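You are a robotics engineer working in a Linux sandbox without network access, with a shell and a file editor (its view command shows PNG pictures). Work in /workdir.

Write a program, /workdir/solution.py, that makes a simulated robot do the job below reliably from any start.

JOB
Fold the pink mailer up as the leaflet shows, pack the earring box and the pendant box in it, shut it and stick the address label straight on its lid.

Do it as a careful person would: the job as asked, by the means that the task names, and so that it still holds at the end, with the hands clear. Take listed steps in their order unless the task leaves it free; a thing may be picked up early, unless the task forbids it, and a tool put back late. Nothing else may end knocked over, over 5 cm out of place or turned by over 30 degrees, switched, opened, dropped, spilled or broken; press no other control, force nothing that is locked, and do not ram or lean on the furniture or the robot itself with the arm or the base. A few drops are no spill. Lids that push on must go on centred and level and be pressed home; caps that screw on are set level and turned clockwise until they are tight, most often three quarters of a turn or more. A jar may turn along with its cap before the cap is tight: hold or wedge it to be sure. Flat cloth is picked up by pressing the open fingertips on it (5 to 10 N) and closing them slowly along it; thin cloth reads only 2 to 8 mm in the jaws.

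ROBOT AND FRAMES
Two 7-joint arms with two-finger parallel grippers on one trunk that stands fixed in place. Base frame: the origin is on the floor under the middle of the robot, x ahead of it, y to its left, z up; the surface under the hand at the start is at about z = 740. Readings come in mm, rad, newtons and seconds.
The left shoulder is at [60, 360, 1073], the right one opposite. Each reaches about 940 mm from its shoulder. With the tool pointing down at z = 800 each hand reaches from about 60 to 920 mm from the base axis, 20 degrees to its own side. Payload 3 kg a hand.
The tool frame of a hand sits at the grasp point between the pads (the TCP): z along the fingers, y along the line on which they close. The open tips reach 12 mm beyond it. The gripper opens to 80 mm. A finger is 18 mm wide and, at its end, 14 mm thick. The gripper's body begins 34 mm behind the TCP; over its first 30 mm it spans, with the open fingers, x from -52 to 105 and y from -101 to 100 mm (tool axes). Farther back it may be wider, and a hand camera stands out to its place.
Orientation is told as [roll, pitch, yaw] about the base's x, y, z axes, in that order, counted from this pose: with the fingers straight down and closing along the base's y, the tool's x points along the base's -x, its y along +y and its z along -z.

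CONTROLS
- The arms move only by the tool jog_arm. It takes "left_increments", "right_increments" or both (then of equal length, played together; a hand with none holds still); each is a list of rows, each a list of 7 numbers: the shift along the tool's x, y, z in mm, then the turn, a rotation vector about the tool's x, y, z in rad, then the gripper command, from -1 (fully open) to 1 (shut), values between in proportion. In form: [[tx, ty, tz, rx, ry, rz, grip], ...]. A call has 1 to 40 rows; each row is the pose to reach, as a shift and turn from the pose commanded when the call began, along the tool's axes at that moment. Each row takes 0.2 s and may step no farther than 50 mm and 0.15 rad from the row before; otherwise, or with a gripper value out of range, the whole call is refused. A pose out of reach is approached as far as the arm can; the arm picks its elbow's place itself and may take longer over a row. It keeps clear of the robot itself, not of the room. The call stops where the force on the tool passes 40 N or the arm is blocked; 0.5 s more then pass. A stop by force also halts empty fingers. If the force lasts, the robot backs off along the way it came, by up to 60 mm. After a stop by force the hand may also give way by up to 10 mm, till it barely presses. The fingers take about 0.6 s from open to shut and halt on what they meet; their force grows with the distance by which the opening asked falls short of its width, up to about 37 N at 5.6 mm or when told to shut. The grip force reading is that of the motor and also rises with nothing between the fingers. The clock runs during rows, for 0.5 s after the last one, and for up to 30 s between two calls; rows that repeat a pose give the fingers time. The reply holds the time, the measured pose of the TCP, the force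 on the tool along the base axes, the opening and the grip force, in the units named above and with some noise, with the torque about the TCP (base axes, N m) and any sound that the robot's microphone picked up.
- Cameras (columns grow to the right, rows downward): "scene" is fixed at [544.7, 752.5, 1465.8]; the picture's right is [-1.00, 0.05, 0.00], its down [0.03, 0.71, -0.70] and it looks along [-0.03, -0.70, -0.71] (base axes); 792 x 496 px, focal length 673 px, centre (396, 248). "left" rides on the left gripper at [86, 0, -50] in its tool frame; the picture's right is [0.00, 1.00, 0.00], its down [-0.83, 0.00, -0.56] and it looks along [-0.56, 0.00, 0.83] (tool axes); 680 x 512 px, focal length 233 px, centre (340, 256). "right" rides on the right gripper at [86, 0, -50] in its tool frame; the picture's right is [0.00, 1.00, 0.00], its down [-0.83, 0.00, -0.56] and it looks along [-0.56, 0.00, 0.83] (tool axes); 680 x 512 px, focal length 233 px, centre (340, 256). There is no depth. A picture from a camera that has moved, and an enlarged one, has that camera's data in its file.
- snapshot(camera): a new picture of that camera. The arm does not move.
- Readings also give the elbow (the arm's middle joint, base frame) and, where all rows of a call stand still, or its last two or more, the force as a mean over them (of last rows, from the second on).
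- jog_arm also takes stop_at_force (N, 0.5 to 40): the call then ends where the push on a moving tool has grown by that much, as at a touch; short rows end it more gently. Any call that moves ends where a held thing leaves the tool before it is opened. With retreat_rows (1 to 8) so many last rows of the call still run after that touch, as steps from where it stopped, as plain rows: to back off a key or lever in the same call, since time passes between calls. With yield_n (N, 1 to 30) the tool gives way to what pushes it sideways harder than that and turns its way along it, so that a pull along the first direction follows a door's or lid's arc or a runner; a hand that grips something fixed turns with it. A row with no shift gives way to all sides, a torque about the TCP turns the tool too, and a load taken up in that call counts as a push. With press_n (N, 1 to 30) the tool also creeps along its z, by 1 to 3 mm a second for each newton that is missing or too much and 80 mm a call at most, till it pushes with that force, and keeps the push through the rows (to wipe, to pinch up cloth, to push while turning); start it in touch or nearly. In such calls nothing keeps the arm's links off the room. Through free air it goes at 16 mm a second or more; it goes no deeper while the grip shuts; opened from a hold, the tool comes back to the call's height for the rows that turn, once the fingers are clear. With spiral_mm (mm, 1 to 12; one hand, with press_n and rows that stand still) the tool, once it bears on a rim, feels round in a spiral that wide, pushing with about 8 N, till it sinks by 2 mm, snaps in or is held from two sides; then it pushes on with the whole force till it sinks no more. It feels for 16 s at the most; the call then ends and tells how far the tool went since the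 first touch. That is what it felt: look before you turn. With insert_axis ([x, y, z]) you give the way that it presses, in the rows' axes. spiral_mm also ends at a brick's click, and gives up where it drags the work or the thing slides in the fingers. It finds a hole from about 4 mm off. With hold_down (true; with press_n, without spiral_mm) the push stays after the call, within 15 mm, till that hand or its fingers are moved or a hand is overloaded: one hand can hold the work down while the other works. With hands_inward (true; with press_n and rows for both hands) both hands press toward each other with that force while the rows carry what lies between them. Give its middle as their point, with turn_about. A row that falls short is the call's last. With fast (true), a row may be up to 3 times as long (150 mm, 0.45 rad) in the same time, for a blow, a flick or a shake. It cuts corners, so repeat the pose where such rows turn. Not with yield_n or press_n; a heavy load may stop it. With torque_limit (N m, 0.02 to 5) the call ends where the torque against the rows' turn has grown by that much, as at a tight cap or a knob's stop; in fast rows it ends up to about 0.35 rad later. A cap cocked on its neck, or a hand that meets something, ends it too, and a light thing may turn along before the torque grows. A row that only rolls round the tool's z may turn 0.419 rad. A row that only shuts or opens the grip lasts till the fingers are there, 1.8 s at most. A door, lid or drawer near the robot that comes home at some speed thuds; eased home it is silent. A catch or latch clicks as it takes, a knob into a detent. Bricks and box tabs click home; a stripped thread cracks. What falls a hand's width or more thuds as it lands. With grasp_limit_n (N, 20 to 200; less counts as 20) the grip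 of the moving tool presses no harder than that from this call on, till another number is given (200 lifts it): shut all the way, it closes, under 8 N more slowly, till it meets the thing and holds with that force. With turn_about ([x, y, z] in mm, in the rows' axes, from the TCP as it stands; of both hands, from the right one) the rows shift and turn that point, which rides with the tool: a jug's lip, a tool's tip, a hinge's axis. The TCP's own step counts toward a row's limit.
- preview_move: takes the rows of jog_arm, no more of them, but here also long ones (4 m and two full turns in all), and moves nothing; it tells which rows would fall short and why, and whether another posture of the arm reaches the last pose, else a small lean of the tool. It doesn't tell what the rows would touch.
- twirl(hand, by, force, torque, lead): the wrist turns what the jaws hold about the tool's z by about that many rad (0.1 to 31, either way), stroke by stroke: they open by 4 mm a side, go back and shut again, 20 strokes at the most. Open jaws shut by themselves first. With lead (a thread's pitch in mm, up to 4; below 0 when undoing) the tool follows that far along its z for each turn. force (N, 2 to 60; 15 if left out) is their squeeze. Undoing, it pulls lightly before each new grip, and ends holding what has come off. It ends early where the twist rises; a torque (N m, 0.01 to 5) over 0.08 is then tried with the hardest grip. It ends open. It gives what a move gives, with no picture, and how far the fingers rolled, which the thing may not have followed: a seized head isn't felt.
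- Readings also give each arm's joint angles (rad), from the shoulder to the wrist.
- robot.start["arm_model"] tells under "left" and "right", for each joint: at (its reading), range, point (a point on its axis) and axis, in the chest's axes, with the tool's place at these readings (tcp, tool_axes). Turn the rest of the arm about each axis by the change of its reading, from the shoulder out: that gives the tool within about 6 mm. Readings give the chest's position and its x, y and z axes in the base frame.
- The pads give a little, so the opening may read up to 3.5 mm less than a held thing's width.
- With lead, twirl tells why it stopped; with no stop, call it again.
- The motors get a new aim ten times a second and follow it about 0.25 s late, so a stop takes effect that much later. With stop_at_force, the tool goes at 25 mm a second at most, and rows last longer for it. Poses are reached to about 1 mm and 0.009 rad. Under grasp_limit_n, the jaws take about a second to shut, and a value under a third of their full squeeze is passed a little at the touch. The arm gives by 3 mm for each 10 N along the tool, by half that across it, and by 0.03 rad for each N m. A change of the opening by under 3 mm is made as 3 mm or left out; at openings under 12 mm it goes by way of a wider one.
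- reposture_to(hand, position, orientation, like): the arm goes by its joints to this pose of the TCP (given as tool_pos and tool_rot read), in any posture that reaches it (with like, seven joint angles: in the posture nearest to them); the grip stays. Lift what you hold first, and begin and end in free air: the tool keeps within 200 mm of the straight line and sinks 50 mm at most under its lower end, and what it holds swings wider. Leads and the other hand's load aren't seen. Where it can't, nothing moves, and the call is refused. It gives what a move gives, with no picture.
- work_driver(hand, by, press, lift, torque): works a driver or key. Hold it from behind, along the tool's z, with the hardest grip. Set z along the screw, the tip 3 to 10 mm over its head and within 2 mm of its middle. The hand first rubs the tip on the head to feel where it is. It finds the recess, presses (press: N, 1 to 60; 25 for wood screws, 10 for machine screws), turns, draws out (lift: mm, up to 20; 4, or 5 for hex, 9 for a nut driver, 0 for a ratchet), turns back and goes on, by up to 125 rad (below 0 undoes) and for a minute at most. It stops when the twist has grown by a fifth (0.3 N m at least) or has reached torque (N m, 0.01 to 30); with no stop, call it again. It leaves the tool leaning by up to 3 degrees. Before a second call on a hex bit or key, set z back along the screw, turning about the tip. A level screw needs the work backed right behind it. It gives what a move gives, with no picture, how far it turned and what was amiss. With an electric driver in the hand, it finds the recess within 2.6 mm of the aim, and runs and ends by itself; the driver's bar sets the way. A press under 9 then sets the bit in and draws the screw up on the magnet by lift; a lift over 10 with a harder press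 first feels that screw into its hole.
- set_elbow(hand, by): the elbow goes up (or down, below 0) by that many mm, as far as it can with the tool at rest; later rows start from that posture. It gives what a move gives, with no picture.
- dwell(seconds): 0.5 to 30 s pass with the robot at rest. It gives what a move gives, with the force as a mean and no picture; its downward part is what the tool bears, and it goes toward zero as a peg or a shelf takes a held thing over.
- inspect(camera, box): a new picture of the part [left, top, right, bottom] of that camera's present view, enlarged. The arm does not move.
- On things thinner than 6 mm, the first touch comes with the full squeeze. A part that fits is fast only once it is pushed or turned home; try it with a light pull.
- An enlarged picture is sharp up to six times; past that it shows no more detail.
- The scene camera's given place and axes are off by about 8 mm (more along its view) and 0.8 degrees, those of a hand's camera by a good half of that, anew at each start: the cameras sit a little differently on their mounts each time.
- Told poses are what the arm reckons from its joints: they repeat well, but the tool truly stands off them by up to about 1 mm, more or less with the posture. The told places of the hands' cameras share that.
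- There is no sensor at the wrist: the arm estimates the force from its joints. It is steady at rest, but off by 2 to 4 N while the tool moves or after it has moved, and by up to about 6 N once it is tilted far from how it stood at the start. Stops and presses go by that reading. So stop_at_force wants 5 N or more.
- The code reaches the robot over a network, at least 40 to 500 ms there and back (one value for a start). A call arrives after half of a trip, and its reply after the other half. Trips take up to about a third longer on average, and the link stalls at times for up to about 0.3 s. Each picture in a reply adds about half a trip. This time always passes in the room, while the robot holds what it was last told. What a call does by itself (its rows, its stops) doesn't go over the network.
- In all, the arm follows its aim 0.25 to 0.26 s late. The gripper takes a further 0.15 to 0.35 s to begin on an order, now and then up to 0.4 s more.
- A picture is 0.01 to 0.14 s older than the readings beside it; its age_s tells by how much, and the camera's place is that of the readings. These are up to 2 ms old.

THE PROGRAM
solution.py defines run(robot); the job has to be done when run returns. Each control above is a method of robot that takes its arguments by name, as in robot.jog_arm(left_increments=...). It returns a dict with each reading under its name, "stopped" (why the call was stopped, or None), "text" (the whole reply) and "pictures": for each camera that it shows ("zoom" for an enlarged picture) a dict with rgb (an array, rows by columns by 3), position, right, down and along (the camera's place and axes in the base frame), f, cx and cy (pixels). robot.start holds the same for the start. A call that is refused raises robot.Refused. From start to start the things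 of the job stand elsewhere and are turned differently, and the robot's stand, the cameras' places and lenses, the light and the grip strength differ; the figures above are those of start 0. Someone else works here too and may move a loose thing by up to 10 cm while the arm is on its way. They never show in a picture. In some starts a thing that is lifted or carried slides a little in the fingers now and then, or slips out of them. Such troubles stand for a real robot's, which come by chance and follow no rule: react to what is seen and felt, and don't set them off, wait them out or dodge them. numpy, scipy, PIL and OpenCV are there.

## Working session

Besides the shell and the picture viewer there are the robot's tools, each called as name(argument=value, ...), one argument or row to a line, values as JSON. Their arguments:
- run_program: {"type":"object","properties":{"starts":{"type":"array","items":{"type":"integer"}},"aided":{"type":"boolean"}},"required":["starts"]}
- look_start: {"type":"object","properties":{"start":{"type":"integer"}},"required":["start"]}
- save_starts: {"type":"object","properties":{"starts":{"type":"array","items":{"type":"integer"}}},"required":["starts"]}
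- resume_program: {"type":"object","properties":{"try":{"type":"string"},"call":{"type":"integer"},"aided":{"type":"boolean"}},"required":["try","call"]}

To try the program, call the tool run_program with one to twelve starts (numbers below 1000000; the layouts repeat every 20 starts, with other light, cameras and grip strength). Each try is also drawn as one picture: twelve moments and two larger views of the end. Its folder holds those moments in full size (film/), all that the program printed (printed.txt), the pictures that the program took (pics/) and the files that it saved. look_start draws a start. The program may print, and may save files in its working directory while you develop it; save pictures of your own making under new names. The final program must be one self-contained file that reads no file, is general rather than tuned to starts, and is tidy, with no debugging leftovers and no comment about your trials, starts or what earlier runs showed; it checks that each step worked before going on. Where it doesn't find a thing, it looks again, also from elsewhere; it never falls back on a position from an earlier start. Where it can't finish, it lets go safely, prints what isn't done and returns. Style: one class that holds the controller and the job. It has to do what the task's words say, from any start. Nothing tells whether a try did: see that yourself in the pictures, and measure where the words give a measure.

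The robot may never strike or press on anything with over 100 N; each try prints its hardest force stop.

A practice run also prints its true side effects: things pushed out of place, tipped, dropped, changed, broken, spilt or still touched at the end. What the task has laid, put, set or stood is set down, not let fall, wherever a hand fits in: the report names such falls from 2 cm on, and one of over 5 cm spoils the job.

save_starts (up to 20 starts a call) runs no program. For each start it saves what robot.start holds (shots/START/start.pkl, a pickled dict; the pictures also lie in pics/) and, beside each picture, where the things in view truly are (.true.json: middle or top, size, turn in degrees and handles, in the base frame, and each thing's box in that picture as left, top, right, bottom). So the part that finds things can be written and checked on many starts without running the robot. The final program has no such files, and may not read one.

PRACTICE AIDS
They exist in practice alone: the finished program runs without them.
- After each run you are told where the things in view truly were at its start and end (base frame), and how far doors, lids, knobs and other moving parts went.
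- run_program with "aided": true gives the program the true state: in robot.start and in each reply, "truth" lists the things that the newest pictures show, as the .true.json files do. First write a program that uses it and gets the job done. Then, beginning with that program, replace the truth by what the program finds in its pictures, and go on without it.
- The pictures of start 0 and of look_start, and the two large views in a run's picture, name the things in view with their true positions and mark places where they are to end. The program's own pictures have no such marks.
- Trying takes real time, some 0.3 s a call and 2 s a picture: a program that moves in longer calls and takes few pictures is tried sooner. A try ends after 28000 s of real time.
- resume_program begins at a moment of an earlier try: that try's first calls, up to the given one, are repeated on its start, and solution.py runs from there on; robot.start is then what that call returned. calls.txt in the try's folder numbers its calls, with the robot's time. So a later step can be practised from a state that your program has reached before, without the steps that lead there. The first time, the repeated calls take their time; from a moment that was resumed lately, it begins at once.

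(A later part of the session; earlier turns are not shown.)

```bash
cd /workdir && sed -n 1,430p src/d_job.py
```

```text
# ---------------------------------------------------------------- the job

class Job:
    RAISE_PLACE = (517, 30, -80)
    ROLL_PLACE = (460, 80, -105)
    PACK_PLACE = (520, 30, -90)

    def __init__(self, robot):
        self.robot = robot
        self.reading = robot.start
        self.aim = {hand: self.measured(hand) for hand in (LEFT, RIGHT)}
        self.gap = {LEFT: 80, RIGHT: 80}
        self.mounts = {LEFT: np.zeros(6), RIGHT: np.zeros(6)}
        self.backgrounds = {}
        self.mailer = {}
        self.fold_place = None
        self.failures = self.clicks = 0     # both count from the beginning of a step
        self.packed = []            # how far right of the tray's middle the packed boxes lie
        self.taken_from = {}        # for each hand that carries something, the frame and pose to put it back
        self.work_at(0, 0, FACING)

    def steps(self):
        """Each step's name, its action and the creases that it bends."""
        walls = {side: [part(side, name) for name in WALL_PARTS] for side in HAND}
        back = ["base", "back wall", "right back ear"]
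        return [
            ("find the mailer", self.survey, []),
            ("draw the mailer near", self.draw_near, []),
            ("fold the front wall up", self.fold_front_wall, ["front wall", "left front ear", "right front ear"]),
            ("fold the right front ear in", partial(self.fold_front_ear, 1), ["front wall", "right front ear"]),
            ("fold the right back ear in", partial(self.fold_back_ear, 1), ["right back ear"]),
            ("fold the left front ear in", partial(self.fold_front_ear, -1), ["front wall", "left front ear"]),
            ("fold the left back ear in", partial(self.fold_back_ear, -1), ["left back ear"]),
            ("crease the left wall", self.crease_left_wall, walls[-1]),
            ("crease the back wall", self.crease_back_wall, back),
            ("raise the back wall and lock the left wall", self.lock_left_wall, back + walls[-1]),
            ("turn the right back ear in again", self.refold_back_ear, ["right back ear"]),
            ("lock the right wall", self.lock_right_wall, walls[1]),
            ("set the tray square", self.set_square, []),
            ("pack the pendant box", partial(self.pack, PENDANT_BOX), []),
            ("pack the earring box", partial(self.pack, EARRING_BOX), []),
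            ("fold the tuck flap and the right lid wing", self.fold_tuck_and_wing, ["lid", "tuck flap", "right lid wing"]),
            ("fold the left lid wing", self.fold_left_wing, ["lid", "tuck flap", "left lid wing"]),
            ("shut the lid", self.shut_lid, ["lid", "tuck flap"]),
            ("stick the label on", self.stick_label, []),
            ("press the label down", self.press_label, []),
        ]

    def run(self):
        steps = self.steps()
        for number, step in enumerate(steps):
            if not self.attempt(*step):
                self.let_go()
                print("Not done:", "; ".join(name for name, *_ in steps[number:]))
                return
        print("The mailer is folded, packed, shut and labelled.")

    def attempt(self, name, action, creases):
        self.failures = self.clicks = 0
        while self.failures < 4:
            try:
                if self.failures:
                    self.recover(creases)
                action()
                return True
            except (Trouble, self.robot.Refused) as trouble:
                print(f"Could not {name}: {trouble}")
                self.failures += 1
        return False

    def recover(self, creases):
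        """Let go of all but the label, and see from both sides where the mailer is and how its creases stand."""
        self.let_go(keep=[RIGHT])
        if self.fold_place is None:
            return
        views = [self.view(hand) for hand in (LEFT, RIGHT)]
        for _ in range(2):
            self.mailer = self.measure(views, {key: self.mailer.get(key, 0) for key in creases})[0]
        self.work_on(self.mailer)
        if self.mailer.get("left outer wall", 0) < 10 and self.way_to(self.fold_place) > 20:
            self.draw_near()

    def let_go(self, keep=()):
        """Put back what is carried, back the open hands out along their fingers and park them."""
        for hand in (LEFT, RIGHT):
            self.aim[hand] = self.measured(hand)
            with suppress(Trouble, self.robot.Refused):
                if hand in self.taken_from and hand not in keep:
                    self.put_back(hand)
                if hand not in self.taken_from:
                    self.grip(hand, np.clip(self.reading[f"{hand}_finger_gap"] + 6, 26, 80), grasp_limit_n=200)
                back = -self.aim[hand][1][:, 2] @ self.axes
                self.shift(hand, 15 * back, step=3)
                self.shift(hand, 50 * back, step=12)
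        for side, hand in HAND.items():
            with suppress(Trouble, self.robot.Refused):
                self.rise(hand, 240 if self.mailer.get("back wall", 0) > 40 else 150)
            with suppress(Trouble, self.robot.Refused):
                self.park(side)

    def put_back(self, hand):
        place, tip, axes = self.taken_from.pop(hand)
        self.rise(hand, tip[2] + 75)
        self.work_on(place)
        self.go(hand, tip + 75 * Z, axes, step=20)
        self.go(hand, tip + 15 * Z, step=10)
        self.go(hand, tip + 2 * Z, step=2)

    # ---- moving

    def work_at(self, x, y, yaw):
        self.origin, self.axes = vec(x, y, TABLE), turn(Z, yaw)

    def work_on(self, state):
        self.work_at(state["x"], state["y"], state["yaw"])

    def measured(self, hand):
        """The fingertips' place and the tool axes in the base frame."""
        axes = Rotation.from_euler("xyz", self.reading[f"{hand}_tool_rot"]).as_matrix() @ FLAT_TOOL
        return vec(*self.reading[f"{hand}_tool_pos"]) + TIP * axes[:, 2], axes

    def tip(self, hand):
        return (self.aim[hand][0] - self.origin) @ self.axes

    def local(self, state):
        """A thing's middle in the working frame."""
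        return (middle(state) - self.origin) @ self.axes

    def state_at(self, point):
        """The state of a thing that lies square to the mailer at a point of the working frame."""
        return dict(zip("xyz", self.origin + self.axes @ point), yaw=self.mailer["yaw"])

    def give(self, hand):
        """How far the fingertips are pushed off their aim."""
        return (self.measured(hand)[0] - self.aim[hand][0]) @ self.axes

    def hear(self, reading):
        self.reading = reading
        for hand in self.aim:
            if f"({hand} hand)" in (reading["stopped"] or ""):
                self.aim[hand] = self.measured(hand)
        self.clicks += sum(line.count("click") for line in reading["text"].splitlines() if "heard" in line)

    def wait(self, seconds):
        self.hear(self.robot.dwell(seconds=seconds))

    def follow(self, hand, poses, step=30, **options):
        """Move through poses of the working frame in rows of at most step mm; long rows are for free air."""
        targets = [(*self.aim[hand], self.gap[hand])]
        for tip, axes, *gap in poses:
            self.gap[hand] = gap[0] if gap else self.gap[hand]
            axes = targets[-1][1] if axes is None else self.axes @ axes
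            targets += between(hand, targets[-1], (self.origin + self.axes @ tip, axes, self.gap[hand]), step)
        self.play(hand, targets[1:], **options)
        if np.linalg.norm(targets[-1][0] - targets[-2][0]) > 7:
            self.settle(hand)

    def play(self, hand, targets, **options):
        """Send targets of the base frame as rows; slow rows are taken up again after a jolt."""
        jolts = 0
        while targets:
            batch, (tip, axes) = targets[:40], self.aim[hand]
            rows = [np.r_[(t - TIP * a[:, 2] - tip) @ axes + TIP * Z, Rotation.from_matrix(axes.T @ a).as_rotvec(),
                          1 - gap / 40].tolist() for t, a, gap in batch]
            self.hear(self.robot.jog_arm(**{f"{hand}_increments": rows}, **options))
            self.aim[hand], done = batch[-1][:2], len(batch)
            stopped, short = self.reading["stopped"], re.search(r"row (\d+):.*?short by ([\d.]+) mm", self.reading["text"])
            if stopped:
                self.aim[hand] = self.measured(hand)
                row = re.search(r"row (\d+)", stopped)
                done = int(row[1]) - 1 if row else len(batch) - 1
                if "left the tool" not in stopped:
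                    jolts += 1
                    if jolts > 2 or np.linalg.norm(np.diff([[0] * 7] + rows, axis=0)[done, :3]) > 10:
                        raise Stopped(f"the {hand} hand was {stopped}")
                    done = min(range(done, max(done - 10, -1), -1),
                               key=lambda k: round(np.linalg.norm(batch[k][0] - self.aim[hand][0])))
            elif short:
                self.aim[hand], done = self.measured(hand), int(short[1])
                if float(short[2]) > 12:
                    raise Trouble(f"the {hand} hand falls {short[2]} mm short")
            targets = targets[done:]
            if targets:
                targets[:1] = between(hand, self.aim[hand], targets[0], 45)

    def settle(self, hand):
        """An arm that has given way under a load keeps that offset; take it out while the hand is free."""
        (tip, axes), (real_tip, real_axes) = self.aim[hand], self.measured(hand)
        turned = Rotation.from_matrix(axes.T @ real_axes).magnitude() > 0.012
        if turned or np.linalg.norm(real_tip - tip) > 1.8:
            self.aim[hand] = real_tip, real_axes if turned else axes
            self.follow(hand, [((tip - self.origin) @ self.axes, self.axes.T @ axes)], step=5)

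    def go(self, hand, tip, axes=None, gap=None, step=30, **options):
        self.follow(hand, [(vec(*tip), axes, self.gap[hand] if gap is None else gap)], step, **options)

    def shift(self, hand, by, step=30, **options):
        self.go(hand, self.tip(hand) + by, step=step, **options)

    def grip(self, hand, gap, **options):
        self.follow(hand, [(self.tip(hand), None, gap)] * 3, **options)

    def pinch(self, hand, thickness=3):
        """Shut the fingers on card and make sure that it is there."""
        self.grip(hand, 0)
        if not thickness - 2 < self.reading[f"{hand}_finger_gap"] < thickness + 3:
            raise Trouble(f"the {hand} hand has missed the card")

    def press(self, hand, tip):
        """Bear slowly on something, aiming at a point within it; the arm's give sets the force."""
        with suppress(Stopped):
            self.go(hand, tip, step=1.5)

    def rise(self, hand, height=130):
        self.shift(hand, 8 * Z, step=4)
        self.shift(hand, max(12, height - self.tip(hand)[2]) * Z)

    def park(self, side):
        """Hold a hand high over its own side of the table, in a posture that keeps the forearms apart."""
        hand, spot = HAND[side], vec(480, -side * 330, TABLE + 260)
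        gap = self.gap[hand] if hand in self.taken_from else 80
        self.go(hand, (spot - self.origin) @ self.axes, self.axes.T @ FLAT_TOOL, gap, step=45)
        if np.abs(self.reading[f"{hand}_joint angles"] - POSTURE).max() > 0.06:
            self.hear(self.robot.reposture_to(hand=hand, position=(spot + TIP * Z).tolist(), orientation=[0, 0, 0],
                                              like=POSTURE.tolist()))

    def hold_down(self, hand, u, v, lean, depth, hover=100):
        """Pin the card to the table with the open fingertips, the hand leaning toward the back."""
        if self.way_to(self.fold_place) > 45:
            raise Trouble("the mailer has moved off its place")
        axes = turn(X, -lean) @ DOWN
        self.follow(hand, [(vec(u, v, z + sink(axes)), axes, 80) for z in (hover, 7)])
        self.go(hand, (u, v, sink(axes) - depth), step=1.5)

    def haul(self, hand, poses, place):
        """Go through poses on the mailer while taking it along to a place."""
        start = vec(*(self.mailer[key] for key in ("x", "y", "yaw")))
        moved = []
        for number, (tip, axes) in enumerate(poses, 1):
            x, y, yaw = start + (place - start) * number / len(poses)
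            frame = turn(Z, yaw)
            moved.append(((vec(x, y, TABLE) + frame @ tip - self.origin) @ self.axes, self.axes.T @ frame @ axes))
        self.follow(hand, moved)
        self.mailer.update(zip(("x", "y", "yaw"), place))
        self.work_on(self.mailer)

    def way_to(self, place):
        """How far the mailer is from a place, in mm, with a degree counting as three."""
        x, y, yaw = place
        return max(np.hypot(x - self.mailer["x"], y - self.mailer["y"]), 3 * abs(yaw - self.mailer["yaw"]))

    # ---- looking

    def view(self, hand):
        """A picture from a hand at rest, with the corrected camera and the part that the hands leave free."""
        self.wait(0.5)
        picture = self.robot.snapshot(camera=hand)["pictures"][hand]
        view = dict(camera=hand, f=picture["f"], centre=vec(picture["cx"], picture["cy"]) - 0.5,
                    told=(vec(*picture["position"]), np.c_[picture["right"], picture["down"], picture["along"]]),
                    log=np.log(np.float32(picture["rgb"]) + 8))
        mount(view, self.mounts[hand])
        hands = [body for each in self.aim for body in
                 hand_solids(*self.measured(each), self.reading[f"{each}_finger_gap"])[:5 if each == hand else 7]]
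        view["free"] = np.pad(1 - draw(view, hands)[4:-4, 4:-4], 4)
        if hand not in self.backgrounds:
            table = project(view, np.stack(np.meshgrid(range(380, 860, 8), range(-520, 520, 8), [TABLE]), -1)[:, :, 0])
            self.backgrounds[hand] = np.median(sample(view["log"], table)[sample(view["free"], table) > 0.9], 0)
        view["background"] = self.backgrounds[hand]
        return view

    def measure(self, views, expected):
        """Fit the mailer to views; expected gives the angles of hinges that may have changed much."""
        guess = {**self.mailer, **expected}
        slack = {key: 3 for key in MAILER["panels"] if key in guess}
        slack.update(dict.fromkeys(expected, 12), x=15, y=15, yaw=6)
        state, doubt, share = fit(views, MAILER, guess, slack)
        if share < 0.6:
            guess = search(views[-1], MAILER, guess, 130, np.arange(-45, 46, 3))
            state, doubt, share = best_fit((state, doubt, share), fit(views, MAILER, guess, slack))
        state.update(expected)
        for key in expected:
            state[key] = scan(views, MAILER, state, key, range(*HINGE_RANGES.get(key, (0, 125)), 3))
        return fit(views, MAILER, state, slack, reaches=(5, 4, 3, 3))

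    def look(self, hand, expected=None):
        """Find the mailer anew, from farther up if need be, and work in its frame."""
        for _ in range(3):
            state, doubt, share = self.measure([self.view(hand)], expected or {})
            if share > 0.5 and max(doubt["x"], doubt["y"], doubt["yaw"] * 2) < 1.5:
                self.mailer = state
                self.work_on(state)
                return
            self.shift(hand, 40 * Z)
        raise Trouble("the mailer is not seen as expected")

    def angle(self, crease):
        return self.mailer.get(crease, 0)

    def require(self, crease, least):
        """Make sure that a crease stays bent so far; before giving up, look at it from elsewhere."""
        if self.angle(crease) < least:
            self.recover([crease])
        if self.angle(crease) < least:
            raise Trouble(f"the {crease} stands at {self.angle(crease):.0f} degrees")

    def survey(self):
        """Find the flat mailer and, from several views of it, the hand cameras' mounting errors."""
        for side in HAND:
            self.park(side)
        self.work_at(0, 0, FACING)
        views, finds = [], []
        ahead, slack = dict(x=550, y=0, z=TABLE + 1.5, yaw=FACING), dict(x=20, y=20, yaw=8)
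        for side, hand in HAND.items():
            views.append(self.view(hand))
            self.go(hand, (side * 70, 450, 250), DOWN, step=45)
            views.append(self.view(hand))
            finds.append(fit(views[-1:], MAILER, search(views[-1], MAILER, ahead, 250, np.arange(-180, 180, 4)), slack))
            for u, v, yaw in ((130, 560, 90), (-40, 520, -55)):
                self.go(hand, (side * u, v, 230), turn(Z, side * yaw) @ DOWN, step=45)
                views.append(self.view(hand))
            self.park(side)
        self.mailer, _, share = fit(views, MAILER, best_fit(*finds)[0], slack, self.mounts)
        if share < 0.6:
            raise Trouble("the views of the flat mailer do not agree")
        self.fold_place = vec(table_edge(views) + 74, -4, FACING + 7)
        self.work_on(self.mailer)

    def find(self, hand, thing, guess, reach, **slack):
        return locate(self.view(hand), thing, guess, reach, **slack)

    def close_in(self, hand, thing, height, viewpoints, hovers, **slack):
        """Find a thing from one of the viewpoints, then come near by the hovers while it is seen to lie still."""
        for x, y, z in viewpoints:
            self.work_at(x, y, FACING)
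            self.go(hand, (0, 0, z), DOWN, gap=80, step=45)
            state, reached = self.find(hand, thing, dict(x=x + 30, y=y, z=TABLE + height, yaw=FACING), 250), 0
            for _ in range(8):
                if state is None:
                    break
                self.work_on(state)
                if reached == len(hovers):
                    return state
                self.follow(hand, hovers[reached])
                before, state = state, self.find(hand, thing, state, 130, **slack)
                reached += 1
                if state is None or np.hypot(state["x"] - before["x"], state["y"] - before["y"]) > 10:
                    self.shift(hand, max(0, z - 50 - self.tip(hand)[2]) * Z)
                    reached = 0
        raise Trouble(f"the {thing['name']} is not found")

    # ---- folding the tray

    def draw_near(self):
        """Slide the blank square to the table's edge, pressing on the wall top that lies farther from it."""
        side = 1 if self.mailer["yaw"] > FACING else -1
        hand, place = HAND[side], self.fold_place
        axes = turn(Y, -side * 20) @ tool(-Z, side * X)
        spot = vec(side * 155, 0, sink(axes) - 0.5)
        for _ in range(5):
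            self.go(hand, (side * 110, 0, 150), turn(Y, side * 20) @ axes, gap=80, step=45)
            self.look(hand)
            way = self.way_to(place)
            if way < 6:
                self.park(side)
                return
            self.follow(hand, [(spot + 60 * Z, axes), (spot + 8 * Z, axes)])
            self.go(hand, spot, step=1.5)
            here = vec(*(self.mailer[key] for key in ("x", "y", "yaw")))
            self.haul(hand, [(spot, axes)] * int(way / 3 + 1), here + (place - here) * 1.12)
            self.rise(hand, 60)
        raise Trouble("the mailer does not follow the hand")

    def feel_edge(self, hand, at, reach, low, preload):
        """Close in on a flat flap's edge till it pushes the finger back by preload; returns the flap's reach."""
        outward, out = at(1, 0)[0] - at(0, 0)[0], reach - preload
        for _ in range(5):
            self.follow(hand, [at(out, low)], step=2)
            give = self.give(hand) @ outward
            if give > preload - 0.6:
                return out + give
            out -= max(1, preload - give)
        raise Trouble("no edge is felt")

    def lift_edge(self, hand, at, now, reach, bite, preload, relief, angle, hover=80):
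        """Bear on a flap's edge with a finger and swing the flap up; returns its reach."""
        bite, preload = bite + 0.3 * self.failures, preload + 0.3 * self.failures
        self.follow(hand, [at(reach + 6, hover), at(reach + 6, 5)])
        self.follow(hand, [at(reach + 6, 1.5 - bite)], step=2)
        if now < 8:
            reach = self.feel_edge(hand, at, reach, 1.5 - bite, preload)
        self.follow(hand, [at(*flap_arc(reach - preload * max(0, 1 - a / 50) + relief * min(a / 90, 1), bite, a)
                              + (0, 1.5 * max(0, 1 - a / 30))) for a in [1.5, 3, 5, 7.5, *span(10, angle, 3.5)]])
        return reach

    def fold_front_wall(self):
        self.go(LEFT, (-130, -70, 120), tool(-Z, -X), gap=0, step=45)
        self.go(RIGHT, (85, 26, 130), DOWN, step=45)
        self.look(RIGHT)
        self.hold_down(RIGHT, 85, 26, 8, 4.5)
        at = finger_face(vec(-63, -54, 0), -Y, -X, -7)
        reach = self.lift_edge(LEFT, at, self.angle("front wall"), 61, 10, 1.4, 0, 156, hover=50)
        self.wait(7)
        self.follow(LEFT, [at(*flap_arc(reach, 10, a)) for a in span(151, 70, 6)])
        self.rise(LEFT)
        self.rise(RIGHT)
        self.look(LEFT, {"front wall": 86, "left front ear": -15, "right front ear": -15})
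        self.require("front wall", 80)

    def fold_front_ear(self, side):
        hand, other, ear = HAND[side], HAND[-side], part(side, "front ear")
        self.go(hand, (side * 160, -54, 130))
        self.go(other, (-side * 60, 165, 130), DOWN)
        self.go(hand, (side * 120, -10, 130), tool(-Z, side * X), gap=36)
        self.look(hand, {ear: self.angle(ear)})
        self.hold_down(other, -side * 60, 168, 4, 3)
        wall, now = self.angle("front wall"), self.angle(ear)
        self.follow(hand, [front_ear_pinch(side, wall, now, 56)])
        self.follow(hand, [front_ear_pinch(side, wall, now)], step=12)
        self.pinch(hand)
        self.follow(hand, [front_ear_pinch(side, 87, a) for a in span(now, 150, 5.5)])
        self.wait(6)
        self.follow(hand, [front_ear_pinch(side, 87, a) for a in span(150, 90, 6)])
        self.grip(hand, 30)
        self.follow(hand, [front_ear_pinch(side, 87, 90, 56)])
        self.rise(other)
        self.go(hand, (side * 70, -10, 115))
        self.look(hand, {ear: 86, "front wall": 86})
        self.go(hand, (side * 170, 0, 130), DOWN)
        self.require(ear, 80)
```

```bash
cd /workdir && sed -n 431,850p src/d_job.py; cat src/dev.py
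```

```text
    def fold_back_ear(self, side):
        hand, other, ear = HAND[side], HAND[-side], part(side, "back ear")
        self.go(other, (-side * 116, 26, 130))
        self.go(hand, (side * 110, 83, 130), DOWN, gap=80)
        self.look(hand)
        self.hold_down(other, -side * 116, 26, 4, 4.5)
        reach = 50
        if self.angle(ear) < 14:
            at = finger_face(vec(side * 80, 83, 0), side * X, -Y, -2.5, 80)
            reach = self.lift_edge(hand, at, self.angle(ear), reach, 1.5, 3.2, 1, 46)
            self.wait(1)
            self.shift(hand, vec(side * 15, 0, 0), step=5)
        at = finger_face(vec(side * 80, 83, 0), side * X, -Y, 0, 46)
        self.follow(hand, [at(reach + 4, 30), at(reach + 4, 8)], step=10)
        most = 140 if side > 0 else 150
        self.follow(hand, [at(*flap_arc(reach, 11, a)) for a in span(20, most, 4.5)])
        self.wait(6)
        self.follow(hand, [at(*flap_arc(reach, 11, a)) for a in span(most - 5, 70, 8)])
        self.rise(hand, 110)
        self.go(hand, (side * 70, 130, 120))
        self.look(hand, {ear: 0.58 * most})
        self.go(hand, (side * 170, 40, 130))
        self.rise(other)
        self.require(ear, 0.58 * most - 7)

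    def curl(self, side):
        return self.angle(part(side, "wall top")) + self.angle(part(side, "inner wall"))

    def curl_wall(self, side):
        """Bend an inner wall up so that a pad can get under its edge."""
        hand = HAND[side]
        if self.curl(side) < 17:
            at = finger_face(vec(side * 147.3, 0, 0), side * X, -Y, 2)
            self.lift_edge(hand, at, self.curl(side), 63, 2, 2.6, 3, 66)
            self.wait(4)
            self.shift(hand, vec(side * 45, 0, 10), step=8)
            self.rise(hand, 100)
            self.look(hand, {part(side, "wall top"): 22, part(side, "inner wall"): 5})
        if self.curl(side) < 17:
            raise Trouble(f"the {hand} inner wall stays flat")

    def roll_wall(self, side, keys, v, pitch):
        hand = HAND[side]
        tip, axes, gap = roll_pose(side, *keys[0], v, pitch, out=8)
        self.follow(hand, [(tip + 70 * Z, axes, gap), (tip, axes)])
        self.follow(hand, [roll_pose(side, *keys[0], v, pitch)], step=2)
        self.follow(hand, roll_path(side, keys, v, pitch))

    def crease_left_wall(self):
        """Roll the left wall once while the back wall still lies flat, so that it stays hooked over."""
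        keys = [(0, 28, 70), (20, 35, 70), (45, 45, 70), (70, 55, 70), (90, 65, 70),
                (90, 90, 70), (90, 110, 60), (90, 130, 45), (90, 150, 30)]
        self.go(RIGHT, (116, 26, 130), DOWN, gap=80)
        self.go(LEFT, (-200, 0, 130), DOWN, gap=0)
        self.look(LEFT)
        self.hold_down(RIGHT, 116, 26, 4, 4.5)
        self.curl_wall(-1)
        self.roll_wall(-1, keys, -12, 6)
        self.wait(6)
        self.follow(LEFT, roll_path(-1, keys[:2:-1], -12, 6))
        self.rise(LEFT, 135)
        self.rise(RIGHT)
        self.go(LEFT, (-170, 15, 140), DOWN)
        self.look(LEFT, {"left outer wall": 50, "left wall top": 55, "left inner wall": 25})
        self.require("left outer wall", 38)

    def squeeze_wall(self, side, v):
        """Straddle a rolled wall, squeeze its tabs over their slots and press them in with the palm."""
        hand = HAND[side]
        for harder in range(5):
            self.go(hand, (side * 76, v, 28), DOWN, gap=20, step=2)
            self.follow(hand, [(vec(side * 78.7, v, 27), turn(Y, side * lean) @ DOWN, 15) for lean in span(0, 7 + harder, 1.5)])
            self.go(hand, (side * 79, v, 24), DOWN, step=1)
            self.press(hand, (side * 79, v, 15 - harder / 2))
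            self.grip(hand, 0)
            self.wait(1)
            self.grip(hand, 26)
            self.press(hand, (side * 79, v, 10 - harder / 2))
            if self.clicks:
                self.rise(hand, 150)
                self.mailer.update({part(side, name): 90 for name in WALL_PARTS})
                return
            self.wait(4)
        raise Trouble("the tabs do not click")

    def take_back_ear(self, grip):
        """Pinch the right back ear; returns the back wall's angle to the table and the ear's to the wall."""
        self.go(LEFT, (-240, 30, 160))
        self.go(RIGHT, (130, 110, 135), DOWN, gap=30)
        self.look(RIGHT)
        wall, ear = max(0, self.angle("back wall") + self.angle("base")), self.angle("right back ear")
        self.follow(RIGHT, [back_ear_pinch(grip, wall, ear, 60)])
        self.follow(RIGHT, [back_ear_pinch(grip, wall, ear)], step=12)
        self.pinch(RIGHT)
        return wall, ear

    def crease_back_wall(self):
        """Give the back wall's crease a first bend; the lid's weight then tips the base up."""
        wall, ear = self.take_back_ear(EAR_TIP)
        self.follow(RIGHT, [back_ear_pinch(EAR_TIP, a, ear) for a in span(wall, 60, 2)])
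        self.wait(5)
        self.follow(RIGHT, [back_ear_pinch(EAR_TIP, a, ear) for a in span(60, 2, 4)])
        self.grip(RIGHT, 30)
        self.follow(RIGHT, [back_ear_pinch(EAR_TIP, 2, ear, 70)], step=15)
        self.go(RIGHT, (130, 70, 150), DOWN)
        self.look(RIGHT, {"base": -25, "back wall": 25})
        self.require("back wall", 15)

    def lock_left_wall(self):
        """Raise the back wall by its right ear, and hold it while the left wall is rolled over both ears."""
        wall, ear = self.take_back_ear(EAR_TOP)
        free = max(wall, min(50, self.angle("back wall")))
        self.haul(RIGHT, [back_ear_pinch(EAR_TOP, a, ear) for a in np.linspace(wall, free, 20)], self.RAISE_PLACE)
        self.follow(RIGHT, [back_ear_pinch(EAR_TOP, a, np.interp(a, [40, 75], [ear, 48])) for a in span(free, 90, 2.5)])
        self.mailer.pop("base", None)
        self.go(LEFT, (-170, -10, 140), gap=80)
        self.look(LEFT, {"back wall": 90, "right back ear": 48})
        self.require("back wall", 80)
        tip, axes, _ = wall_push(-1, 50, 54, 80, 24, out=10)
        self.follow(LEFT, [(tip + (-20, 0, 70), axes), (tip + (-3, 0, 10), axes)])
        self.go(LEFT, tip, step=4)
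        keys = [(54, 80, 24), (54, 52, 24), (46, 48, 19), (36, 44, 10), (30, 34, 4), (27, 22, 0)]
        self.follow(LEFT, [wall_push(-1, a, *keys[0]) for a in span(48, 90, 3)])
        self.follow(LEFT, [wall_push(-1, 90, *key) for first, last in zip(keys, keys[1:])
                           for key in np.linspace(first, last, 6)[1:]])
        self.squeeze_wall(-1, -8)
        self.grip(RIGHT, 30)
        self.follow(RIGHT, [back_ear_pinch(EAR_TOP, 90, 48, 60)], step=10)

    def hold_left_wall(self):
        if self.gap[LEFT] == 0:
            return
        self.park(-1)
        self.go(LEFT, (-150, -30, 130), DOWN)
        self.look(LEFT)
        self.go(LEFT, (-79.7, -38, 100), turn(X, 15) @ DOWN, gap=30)
        self.go(LEFT, (-79.7, -46, 68))
        self.go(LEFT, (-79.7, -38, 38), step=8)
        self.pinch(LEFT, 9.5)
        self.go(LEFT, (-79.7, -38, 35.5), step=1)

    def carry(self, place, roll=0):
        """Slide the mailer to a place by its left wall, and keep hold of that."""
        self.hold_left_wall()
        axes = turn(X, 15) @ DOWN
        if self.way_to(place) > 8:
            self.haul(LEFT, [(vec(-79.7, -38, 38), axes)] * int(self.way_to(place) / 5 + 2), place)
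        self.go(LEFT, (-79.7, -38, 35.5), turn(Y, roll) @ axes, step=1)

    def refold_back_ear(self):
        self.go(RIGHT, (190, -20, 150), DOWN, gap=80)
        self.look(RIGHT, {"right back ear": 65})
        self.carry(self.ROLL_PLACE, roll=1)
        self.go(RIGHT, (190, -20, 150), DOWN)
        self.look(RIGHT)
        now = self.angle("right back ear")
        tip, axes, gap = back_ear_push(now, 6)
        self.follow(RIGHT, [(tip + (25, -20, 50), axes, gap), (tip + (20, 0, 0), axes)])
        self.go(RIGHT, tip, step=5)
        self.follow(RIGHT, [back_ear_push(a) for a in span(now + 5, 145, 5)])
        self.wait(6)
        self.follow(RIGHT, [back_ear_push(a) for a in span(145, 65, 10)])
        self.shift(RIGHT, vec(30, -10, 60))
        self.go(RIGHT, (190, -20, 150), DOWN)
        self.look(RIGHT, {"right back ear": 86})
        self.require("right back ear", 78)

    def lock_right_wall(self):
        self.carry(self.ROLL_PLACE, roll=1)
        self.go(RIGHT, (200, 0, 130), DOWN, gap=0)
        self.look(RIGHT)
        if self.angle("right outer wall") < 70:
            self.curl_wall(1)
            self.roll_wall(1, [(0, 28, 50), (20, 35, 60), (45, 45, 70), (70, 55, 70), (90, 65, 70), (90, 90, 70),
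                               (90, 110, 60), (90, 130, 45), (90, 150, 30), (90, 165, 20)], -5, 0)
        else:
            self.follow(RIGHT, [(vec(76, -5, z), DOWN, 70) for z in (130, 50)], step=15)
        self.squeeze_wall(1, -5)
        self.mailer.update({part(side, name): 90 for side in HAND for name in ("front ear", "back ear")})

    def set_square(self):
        self.go(RIGHT, (280, -40, 200), DOWN)
        self.carry(self.PACK_PLACE)
        self.grip(LEFT, 30)
        self.rise(LEFT, 130)
        self.go(LEFT, (-120, -70, 130), DOWN, gap=80)
        self.look(LEFT, {"front wall": 90, "back wall": 90, "lid": 0})

    # ---- packing

    def pick(self, box):
        """Lift a jewellery box by its long sides, off the board or the table."""
        state = self.close_in(LEFT, box, BOARD_HEIGHT + BOX_LID_HEIGHT, [(520, 320, 200), (620, 300, 260), (450, 400, 260)],
                              [[(vec(0, -6, 110), DOWN, box["width"] + 24)], [(vec(0, -6, 55), None)]], z=5)
        floor = BOARD_HEIGHT if state["z"] - TABLE - BOX_LID_HEIGHT > BOARD_HEIGHT / 2 else 0
        self.go(LEFT, (0, -6, floor + 28), step=8)
        self.go(LEFT, (0, -6, floor + 7), step=3)
        self.grip(LEFT, 0, grasp_limit_n=20)
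        self.taken_from[LEFT] = state, self.tip(LEFT), DOWN
        self.require_held(box)
        self.shift(LEFT, 12 * Z, step=4)
        self.go(LEFT, (0, -6, 88), step=20)
        self.require_held(box)

    def require_held(self, box):
        if abs(self.reading["left_finger_gap"] - box["width"]) > 5:
            if self.reading["left_finger_gap"] < 10:
                del self.taken_from[LEFT]
            raise Trouble(f"the {box['name']} is not between the fingers")

    def put_in(self, box, u):
        """Bring the held box over the front wall and set it down so far right of the tray's middle."""
        for hovers in ([(-190, -60)], [(-150, -100), (u, -100), (u, -30)]):
            self.work_on(self.mailer)
            self.follow(LEFT, [(vec(*hover, 88), DOWN) for hover in hovers], step=20)
            self.require_held(box)
            self.look(LEFT)
        held = self.find(LEFT, box, self.state_at(self.tip(LEFT) + (0, 6, 5)), 20, z=5, base=10)
        if held is None:
            raise Trouble(f"the {box['name']} is not seen in the hand")
        v = min(1, 2 - (self.local(held) - self.tip(LEFT))[1])
        self.go(LEFT, (u, v, 84), DOWN, step=10)
        self.go(LEFT, (u, v, 35), step=8)
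        self.go(LEFT, (u, v, 22), step=2)
        self.grip(LEFT, box["width"] + 3, grasp_limit_n=200)
        del self.taken_from[LEFT]
        self.go(LEFT, (u, v, 80), step=15)

    def seen_inside(self, box, u):
        """Look into the tray for a box, and note where it lies."""
        self.go(LEFT, (u, -10, 110), DOWN, gap=80)
        lying = self.find(LEFT, box, self.state_at((u, 2, 3 + BOX_LID_HEIGHT)), 80)
        self.follow(LEFT, [(vec(u - 20, -50, 130), None), (vec(-190, -60, 130), None)])
        inside = lying is not None and (np.abs(self.local(lying)[:2]) < (60, 40)).all()
        if inside:
            self.packed.append(self.local(lying)[0])
        return inside

    def pack(self, box):
        u = -24 if any(other > 0 for other in self.packed) else 25
        if self.failures:
            self.go(LEFT, (-190, -60, 130), DOWN)
            self.go(LEFT, (u - 20, -50, 130))
            if self.seen_inside(box, u):
                return
        self.pick(box)
        self.put_in(box, u)
        if not self.seen_inside(box, u):
            raise Trouble(f"the {box['name']} is not seen in the mailer")

    # ---- shutting

    def fold_wing(self, side):
        hand = HAND[side]
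        tip, axes, gap = wing_push(side, 0)
        self.follow(hand, [(tip + (side * 50, 20, 65), axes, gap), (tip + 12 * Y, axes)])
        self.go(hand, tip, step=3)
        self.follow(hand, [wing_push(side, a) for a in span(5, 161, 5)])
        self.wait(6)
        self.follow(hand, [wing_push(side, a) for a in span(150, 80, 10)])
        self.shift(hand, vec(side * 80, 0, 60))

    def check_flaps(self, side):
        """Look down on the upright lid, so that its wings stand out against the table."""
        self.go(LEFT, (-230, -10, 200), turn(Y, -20) @ tool(-Z, -X), gap=80)
        self.go(RIGHT, (0, 10, 260), DOWN, gap=80)
        self.look(RIGHT, {part(side, "lid wing"): 92, "tuck flap": 58})
        self.require(part(side, "lid wing"), 84)

    def fold_tuck_and_wing(self):
        for side in HAND:
            self.park(side)
        self.go(LEFT, (-170, -60, 130), DOWN)
        self.look(LEFT)
        self.follow(LEFT, [(vec(-230, -10, 210), DOWN), (*lid_corner_pinch(70), 30)])
        self.follow(LEFT, [lid_corner_pinch()], step=10)
        self.pinch(LEFT)
        tip, axes, gap = tuck_push(0)
        self.follow(RIGHT, [(vec(260, 60, 260), axes, gap), (tip + (0, 15, 50), axes), (tip + 12 * Y, axes)])
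        self.go(RIGHT, tip, step=3)
        self.follow(RIGHT, [tuck_push(a) for a in span(4, 116, 4)])
        self.wait(6)
        self.follow(RIGHT, [tuck_push(a) for a in span(110, 50, 8)])
        self.go(RIGHT, (200, 60, 260))
        self.fold_wing(1)
        self.go(RIGHT, (200, 10, 260), DOWN)
        self.grip(LEFT, 30)
        self.follow(LEFT, [lid_corner_pinch(70)], step=15)
        self.check_flaps(1)
        self.require("tuck flap", 48)

    def fold_left_wing(self):
        self.go(RIGHT, (20, -30, 260), tool(-Z, X), gap=40)
        self.go(LEFT, (-230, -10, 200), turn(Y, -20) @ tool(-Z, -X))
        self.look(LEFT, {"tuck flap": 58})
        tuck = self.angle("tuck flap") - 2
        self.follow(RIGHT, [tuck_pinch(tuck, 60)])
        self.follow(RIGHT, [tuck_pinch(tuck)], step=10)
        self.pinch(RIGHT)
        self.shift(RIGHT, -3 * Z, step=1)
        self.fold_wing(-1)
        self.shift(RIGHT, 3 * Z, step=1)
        self.grip(RIGHT, 40)
        self.follow(RIGHT, [tuck_pinch(tuck, 50)], step=10)
        self.go(RIGHT, (20, -30, 260), tool(-Z, X))
        self.check_flaps(-1)

    def swing_lid(self):
        """Straddle the lid's front crease, fold the tuck flap under and lead it in behind the front wall."""
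        lid, tuck = max(0, self.angle("lid")), self.angle("tuck flap")
        lean, tucked = min(lid, 35), min(lid + 6, 56)
        tip, axes, gap = lid_straddle(lid, tuck - 15, lean)
        self.follow(RIGHT, [(tip + 40 * upright(lean), axes, gap), (tip, axes)], step=20)
        self.follow(RIGHT, [lid_straddle(np.interp(a, [60, 80], [lid, tucked]), a, lean) for a in span(tuck - 12, 90, 3.3)]
                    + [lid_straddle(tucked, *key) for key in np.linspace((90, lean), (115, tucked - 33), 10)[1:]]
                    + [lid_straddle(a, 115, a - 33) for a in span(tucked + 2, 68, 2)])
        self.follow(RIGHT, [lid_straddle(a, 115, lean, True) for a, lean in np.linspace((68, 35), (72, 0), 10)]
                    + [lid_straddle(a, 115, 0, True) for a in span(72, 91, 1.5)])
        self.wait(3)
        self.rise(RIGHT, 90)

    def shut_lid(self):
        self.go(LEFT, (-230, -10, 200), turn(Y, -20) @ tool(-Z, -X), gap=80)
        self.go(RIGHT, (0, 0, 260), tool(-Z, X))
        if self.angle("lid") < 70:
            self.look(LEFT, {"tuck flap": 58})
            self.swing_lid()
        self.mailer.update({"lid": 90, "tuck flap": 92, "left lid wing": 92, "right lid wing": 92})
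        self.go(RIGHT, (0, -35, 105), gap=0)
        self.go(RIGHT, (0, -35, 67), step=6)
        self.go(RIGHT, (0, -35, 57), step=1)
        self.rise(RIGHT, 200)
        self.park(1)
        self.go(LEFT, (-170, -20, 110))
        self.look(LEFT, {"lid": 90})
        self.require("lid", 86)
        self.go(LEFT, (-200, 0, 250), DOWN)
        self.park(-1)

    # ---- the label

    def peel_label(self):
        """Pinch the end of the label that stands out of the feeder and draw it up and off."""
        pinch = vec(-8, -27, FEEDER_HEIGHT + 7)
        outside = pinch + 70 * LABEL_AWAY
        state = self.close_in(RIGHT, LABEL, FEEDER_HEIGHT, [(520, -320, 240), (600, -300, 280), (450, -400, 280)],
                              [[(vec(0, 30, 170), DOWN, 80)],
                               [(outside + 60 * Z, LABEL_AXES, 40), (outside - 8 * Z, LABEL_AXES)]])
        self.go(RIGHT, pinch, LABEL_AXES, step=8)
        self.grip(RIGHT, 0)
        self.taken_from[RIGHT] = state, pinch + 30 * Z, LABEL_AXES
        self.shift(RIGHT, vec(0, 8, 56), step=2)
        self.shift(RIGHT, 30 * Z, step=5)

    def label_slip(self):
        """How the label lies in the right hand's pinch, as the left camera sees it."""
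        tip, axes = self.measured(RIGHT)
        axes = axes @ LABEL_AXES.T @ LABEL_TILT
        for aside in (0, 25, -50):
            self.shift(LEFT, aside * X)
            view = seen_in(self.view(LEFT), tip + axes @ LABEL_HOLD, axes)
            slip = locate(view, LOOSE_LABEL, dict(x=0, y=0, z=0, yaw=0), 25, base=3)
            if slip:
                return slip
        del self.taken_from[RIGHT]
        raise Trouble("the label is not seen in the hand")

    def stick_label(self):
        """Touch the label's free end to the lid, bend it down, pin it with the left hand and let go of it."""
        self.work_on(self.mailer)
        self.go(LEFT, (-60, 130, 230), tool(-Z, Y), gap=80, step=45)
        if RIGHT not in self.taken_from:
            self.peel_label()
        self.work_on(self.mailer)
        self.go(LEFT, (LABEL_PLACE, 90, 200))
        self.look(LEFT)
        self.follow(RIGHT, [(vec(LABEL_PLACE - 8, -7, z), LABEL_AXES) for z in (170, 130)], step=20)
        self.look(LEFT)
        slip = self.label_slip()
        path = [label_pinch(vec(LABEL_PLACE - 8, v, z), slip)
                for v, z in ((-7, 125), (-7, 112), (-15, 102), (-20.5, 93), (-24, 85), (-25.5, 79.5))]
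        self.follow(RIGHT, path, step=2)
        axes = turn(X, -26) @ tool(-Z, Y)
        self.follow(LEFT, [(vec(LABEL_PLACE, 80, 150), axes, 0), (vec(LABEL_PLACE, 60, 130), axes),
                           (vec(LABEL_PLACE, 23, 74), axes)])
        self.press(LEFT, (LABEL_PLACE, 23, 62.5))
        self.follow(RIGHT, [(self.tip(RIGHT) + (0, 3.2, 3.8), None, 16)] * 3)
        del self.taken_from[RIGHT]
        self.shift(RIGHT, vec(-8, -28, 0), step=1.5)
        self.shift(RIGHT, vec(-10, -20, 15), step=5)
        self.go(RIGHT, (0, -120, 200))
        self.go(LEFT, (LABEL_PLACE, 23, 80), step=5)
        self.go(LEFT, (-100, 100, 170))
        self.go(RIGHT, (150, -60, 240))
        self.park(1)

    def press_label(self):
        self.go(LEFT, (LABEL_PLACE, 40, 170), tool(-Z, Y), gap=80)
        self.look(LEFT)
        for v in (12, -4, -18, -31):
            self.go(LEFT, (LABEL_PLACE, v, 80), tool(-Z, Y), gap=0)
            self.go(LEFT, (LABEL_PLACE, v, 67), step=5)
            self.press(LEFT, (LABEL_PLACE, v, 58))
            self.go(LEFT, (LABEL_PLACE, v, 80), step=8)
        self.go(LEFT, (LABEL_PLACE, 40, 170), gap=80)
        self.look(LEFT)
        label = self.find(LEFT, LOOSE_LABEL, self.state_at((LABEL_PLACE, 0, LID_HEIGHT)), 40)
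        self.park(-1)
        if label is None or abs(label["yaw"] - self.mailer["yaw"]) > 8:
            raise Trouble("the label is not seen straight on the lid")


def run(robot):
    Job(robot).run()


# ================= dev wrapper (not part of the final program)
import pickle, sys, traceback, inspect as _insp
np.set_printoptions(suppress=True,precision=1,linewidth=250)
_LOG=open('log.txt','w')
def _p(*a): _LOG.write(' '.join(map(str,a))+'\n'); _LOG.flush()
_print=print
def print(*a): _p('PRINT',*a); _print(*a)
_ab=lambda k:''.join(w[0] for w in k.split())
_RG=[[-2.86,2.86],[-1.73,1.73],[-2.86,2.86],[0.1,3.04],[-2.86,2.86],[-0.576,3.12],[-3.65,2.08]]
class _Robot:
    def __init__(s,r): s.r=r; s.n=0; s.start=r.start; s.Refused=r.Refused; s.th={}; s.pic=None; s.fresh={}
    def __getattr__(s,k):
        def f(**kw):
            o=getattr(s.r,k)(**kw); s.n+=1
            if o.get('stopped'): _p(' STOP',s.n,k,o['stopped'],'|',','.join(f'{f.function}:{f.lineno}' for f in _insp.stack(0)[3:7]))
            for l in o['text'].split('\n'):
                if 'heard' in l and 'click' not in l: _p(' HEARD',s.n,l)
            t=o.get('truth') or []
            if isinstance(t,dict): t=t['things']
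            if k in('snapshot','inspect'): s.fresh={x['name']:x for x in t}; s.pic=list(o['pictures'].values())[0]
            s.th.update({x['name']:x for x in t})
            return o
        return f
class Dev(Job):
    KEEP=('aim','gap','mounts','backgrounds','mailer','doubt','clicks','origin','axes')
    def steps(s):
        S=Job.steps(s); return S[FIRST:LAST]
    def recover(s,c):
        _p('RECOVER',s.robot.n)
        for k in('left','right','scene'): s.robot.snapshot(camera=k)
        Job.recover(s,c)
    def attempt(s,name,step,arguments):
        i=[x[0] for x in Job.steps(s)].index(name)
        s.states[i]=(s.robot.n,pickle.dumps({k:v for k,v in s.__dict__.items() if k not in('robot','reading','states','track','seen','stage')}).hex()); pickle.dump(s.states,open('states.pkl','wb'))
        s.stage=i; _p(f'=== {i} {name} #{s.robot.n} t={s.reading["time_s"]:.0f}')
        ok=Job.attempt(s,name,step,arguments); pickle.dump(s.track,open('track.pkl','wb'))
        if ok and i+1==LAST:
            s.states[i+1]=(s.robot.n,pickle.dumps({k:v for k,v in s.__dict__.items() if k not in('robot','reading','states','track','seen','stage')}).hex()); pickle.dump(s.states,open('states.pkl','wb'))
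        if not ok:
            for c in('left','right','scene'): s.robot.snapshot(camera=c)
        return ok
    def line(s): return ','.join(f'{f.function}:{f.lineno}' for f in _insp.stack(0)[2:] if f.function not in('go','shift','grip','rise','follow','measure','look','view','find'))  .split(',attempt')[0].split(',run:')[0]
    def follow(s,hand,poses,step=30,**kw):
        a=s.aim[hand]; fr=(s.origin,s.axes)
        try: return Job.follow(s,hand,poses,step,**kw)
        finally:
            o=s.reading; g=LEFT if hand==RIGHT else RIGHT; f=lambda k:(vec(*o[k+'_force'])@s.axes).round().astype(int)
            s.track.append((s.stage,hand,a,[(s.origin+s.axes@p[0],None if p[1] is None else s.axes@p[1],*p[2:]) for p in poses],s.gap[hand],s.aim[g],s.gap[g],o[hand+'_joint angles'],fr))
            m=[min(q-a,c-q) for q,(a,c) in zip(o[hand+'_joint angles'],_RG)]
            _p(f" m#{s.robot.n} {s.line()} {hand[0]}{s.tip(hand)} e{s.give(hand)} a{np.degrees(Rotation.from_matrix(s.aim[hand][1].T@s.measured(hand)[1]).magnitude()):.1f} F{f(hand)} g{o[hand+'_finger_gap']:.1f} oF{f(g)} q{np.argmin(m)+1}:{min(m):.2f}",o['stopped'] or '',*[l for l in o['text'].split('\n') if 'heard' in l or 'short' in l])
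    def view(s,hand):
        v=Job.view(s,hand); v['n']=s.robot.n
        s.seen[s.robot.n]=dict(view={k:x for k,x in v.items() if k not in('log','free')},hands={h:(s.measured(h),s.reading[h+'_finger_gap']) for h in s.aim},truth=s.robot.fresh,mailer=dict(s.mailer),where=s.line())
        s.seen[s.robot.n]['jpg']=cv2.imencode('.png',s.robot.pic['rgb'])[1]
        pickle.dump(s.seen.pop(s.robot.n),open(f'view{s.robot.n:04d}.pkl','wb'))
        return v
    def measure(s,views,expected,*a,**k):
        st,d,sh=r=Job.measure(s,views,expected,*a,**k); T=s.robot.fresh; t=T.get('pink mailer')
        pickle.dump((expected,r),open(f'fit{s.robot.n:04d}.pkl','wb'))
        tr=lambda k:('%.0f'%T['pink mailer '+k]['now'] if 'pink mailer '+k in T else '?')
        _p(f" L#{s.robot.n} {s.line()} {views[-1]['camera'][0]} sh{sh:.2f} ({st['x']:.1f},{st['y']:.1f},{st['yaw']:.1f})±{max(d['x'],d['y']):.1f}",(f"err{vec(st['x'],st['y'],st['yaw'])-(*t['centre'][:2],t['yaw'])} tilt{t['tilt']}" if t else ''),
           *[f"{_ab(k)}{'*' if k in expected else ''}={st[k]:.0f}±{d.get(k,0):.0f}/{tr(k)}" for k in MAILER['panels'] if k in st and (k in expected or tr(k)!='?' and abs(st[k]-float(tr(k)))>3)])
        return r
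    def label_slip(s):
        r=Job.label_slip(s); _p(' SLIP',s.robot.n,{k:round(float(v),1) for k,v in r.items()}); return r
    def find(s,hand,thing,guess,reach,**k):
        st=Job.find(s,hand,thing,guess,reach,**k); t=s.robot.fresh.get(thing['name'].replace('label','address label'))
        _p(f" F#{s.robot.n} {s.line()} {thing['name']}",st and vec(st['x'],st['y'],st['yaw'],st['z']-740,st.get('base',0)),'err',st and t and vec(st['x'],st['y'],st['yaw'])-(*t['centre'][:2],t['yaw']))
        return st
def run(robot):
    r=_Robot(robot); j=Dev(r); j.states={}; j.track=[]; j.seen={}; j.stage=FIRST
    if RESUME: r.n=RESUME[0]; j.__dict__.update(pickle.loads(bytes.fromhex(RESUME[1])))
    try: exp(j) if 'exp' in globals() else j.run()
    except Exception: _p(traceback.format_exc())
    _p('mounts',j.mounts,'t=%.0f'%j.reading['time_s'])
def pv(s,hand,poses,gap=None):
    tip,axes=s.aim[hand]; rows=[]
    for t,a,*g in poses:
        t=s.origin+s.axes@t; a=axes if a is None else s.axes@a
        rows.append(np.r_[(t-TIP*a[:,2]-tip)@axes+TIP*Z,Rotation.from_matrix(axes.T@a).as_rotvec(),1-(g[0] if g else s.gap[hand])/40].tolist())
    return s.robot.preview_move(**{hand+'_increments':rows})['text']
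def probe(s,hand,tag=''):
    s.robot.snapshot(camera=hand); _p('PROBE',tag,*[f"{_ab(k[12:])}={v['now']:.0f}" for k,v in sorted(s.robot.fresh.items()) if 'now' in v and abs(v['now'])>1])
```

```bash
cd /workdir && cp -r src tmp/src_v5 && awk 'length>120{print FILENAME":"FNR": "length": "$0}' src/[a-d]_*.py; python3 -m pyflakes --version 2>&1 | head -1
```

```text
src/a_head.py:89: 130:     count = int(np.ceil(max(1, np.linalg.norm(way) / step - 1e-6, np.linalg.norm(after - before) / (0.1 if step < 40 else 0.14))))
src/a_head.py:106: 123:         hinges = [(point, axis) for other, (parent, point, axis, _) in panels.items() if parent and key in (other, parent)]
src/a_head.py:110: 122:             cut = bool(hinges) and all(np.abs(np.cross([a - point, b - point], axis)).max() > 1 for point, axis in hinges)
src/b_vision.py:54: 125:     for solid, cuts in sorted(panels, key=lambda p: 2 * p[0][:, 2].mean() - np.linalg.norm(p[0].mean(0) - view["position"])):
src/b_vision.py:169: 127:         agreement = sum((render(view, thing, {**state, key: angle}) * picture).sum() for view, picture in zip(views, pictures))
src/d_job.py:42: 123:             ("fold the tuck flap and the right lid wing", self.fold_tuck_and_wing, ["lid", "tuck flap", "right lid wing"]),
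src/d_job.py:167: 123:             stopped, short = self.reading["stopped"], re.search(r"row (\d+):.*?short by ([\d.]+) mm", self.reading["text"])
src/d_job.py:502: 128:             self.follow(hand, [(vec(side * 78.7, v, 27), turn(Y, side * lean) @ DOWN, 15) for lean in span(0, 7 + harder, 1.5)])
src/d_job.py:623: 124:         state = self.close_in(LEFT, box, BOARD_HEIGHT + BOX_LID_HEIGHT, [(520, 320, 200), (620, 300, 260), (450, 400, 260)],
src/d_job.py:744: 123:         self.follow(RIGHT, [lid_straddle(np.interp(a, [60, 80], [lid, tucked]), a, lean) for a in span(tuck - 12, 90, 3.3)]
python3.13: No module named pyflakes
```

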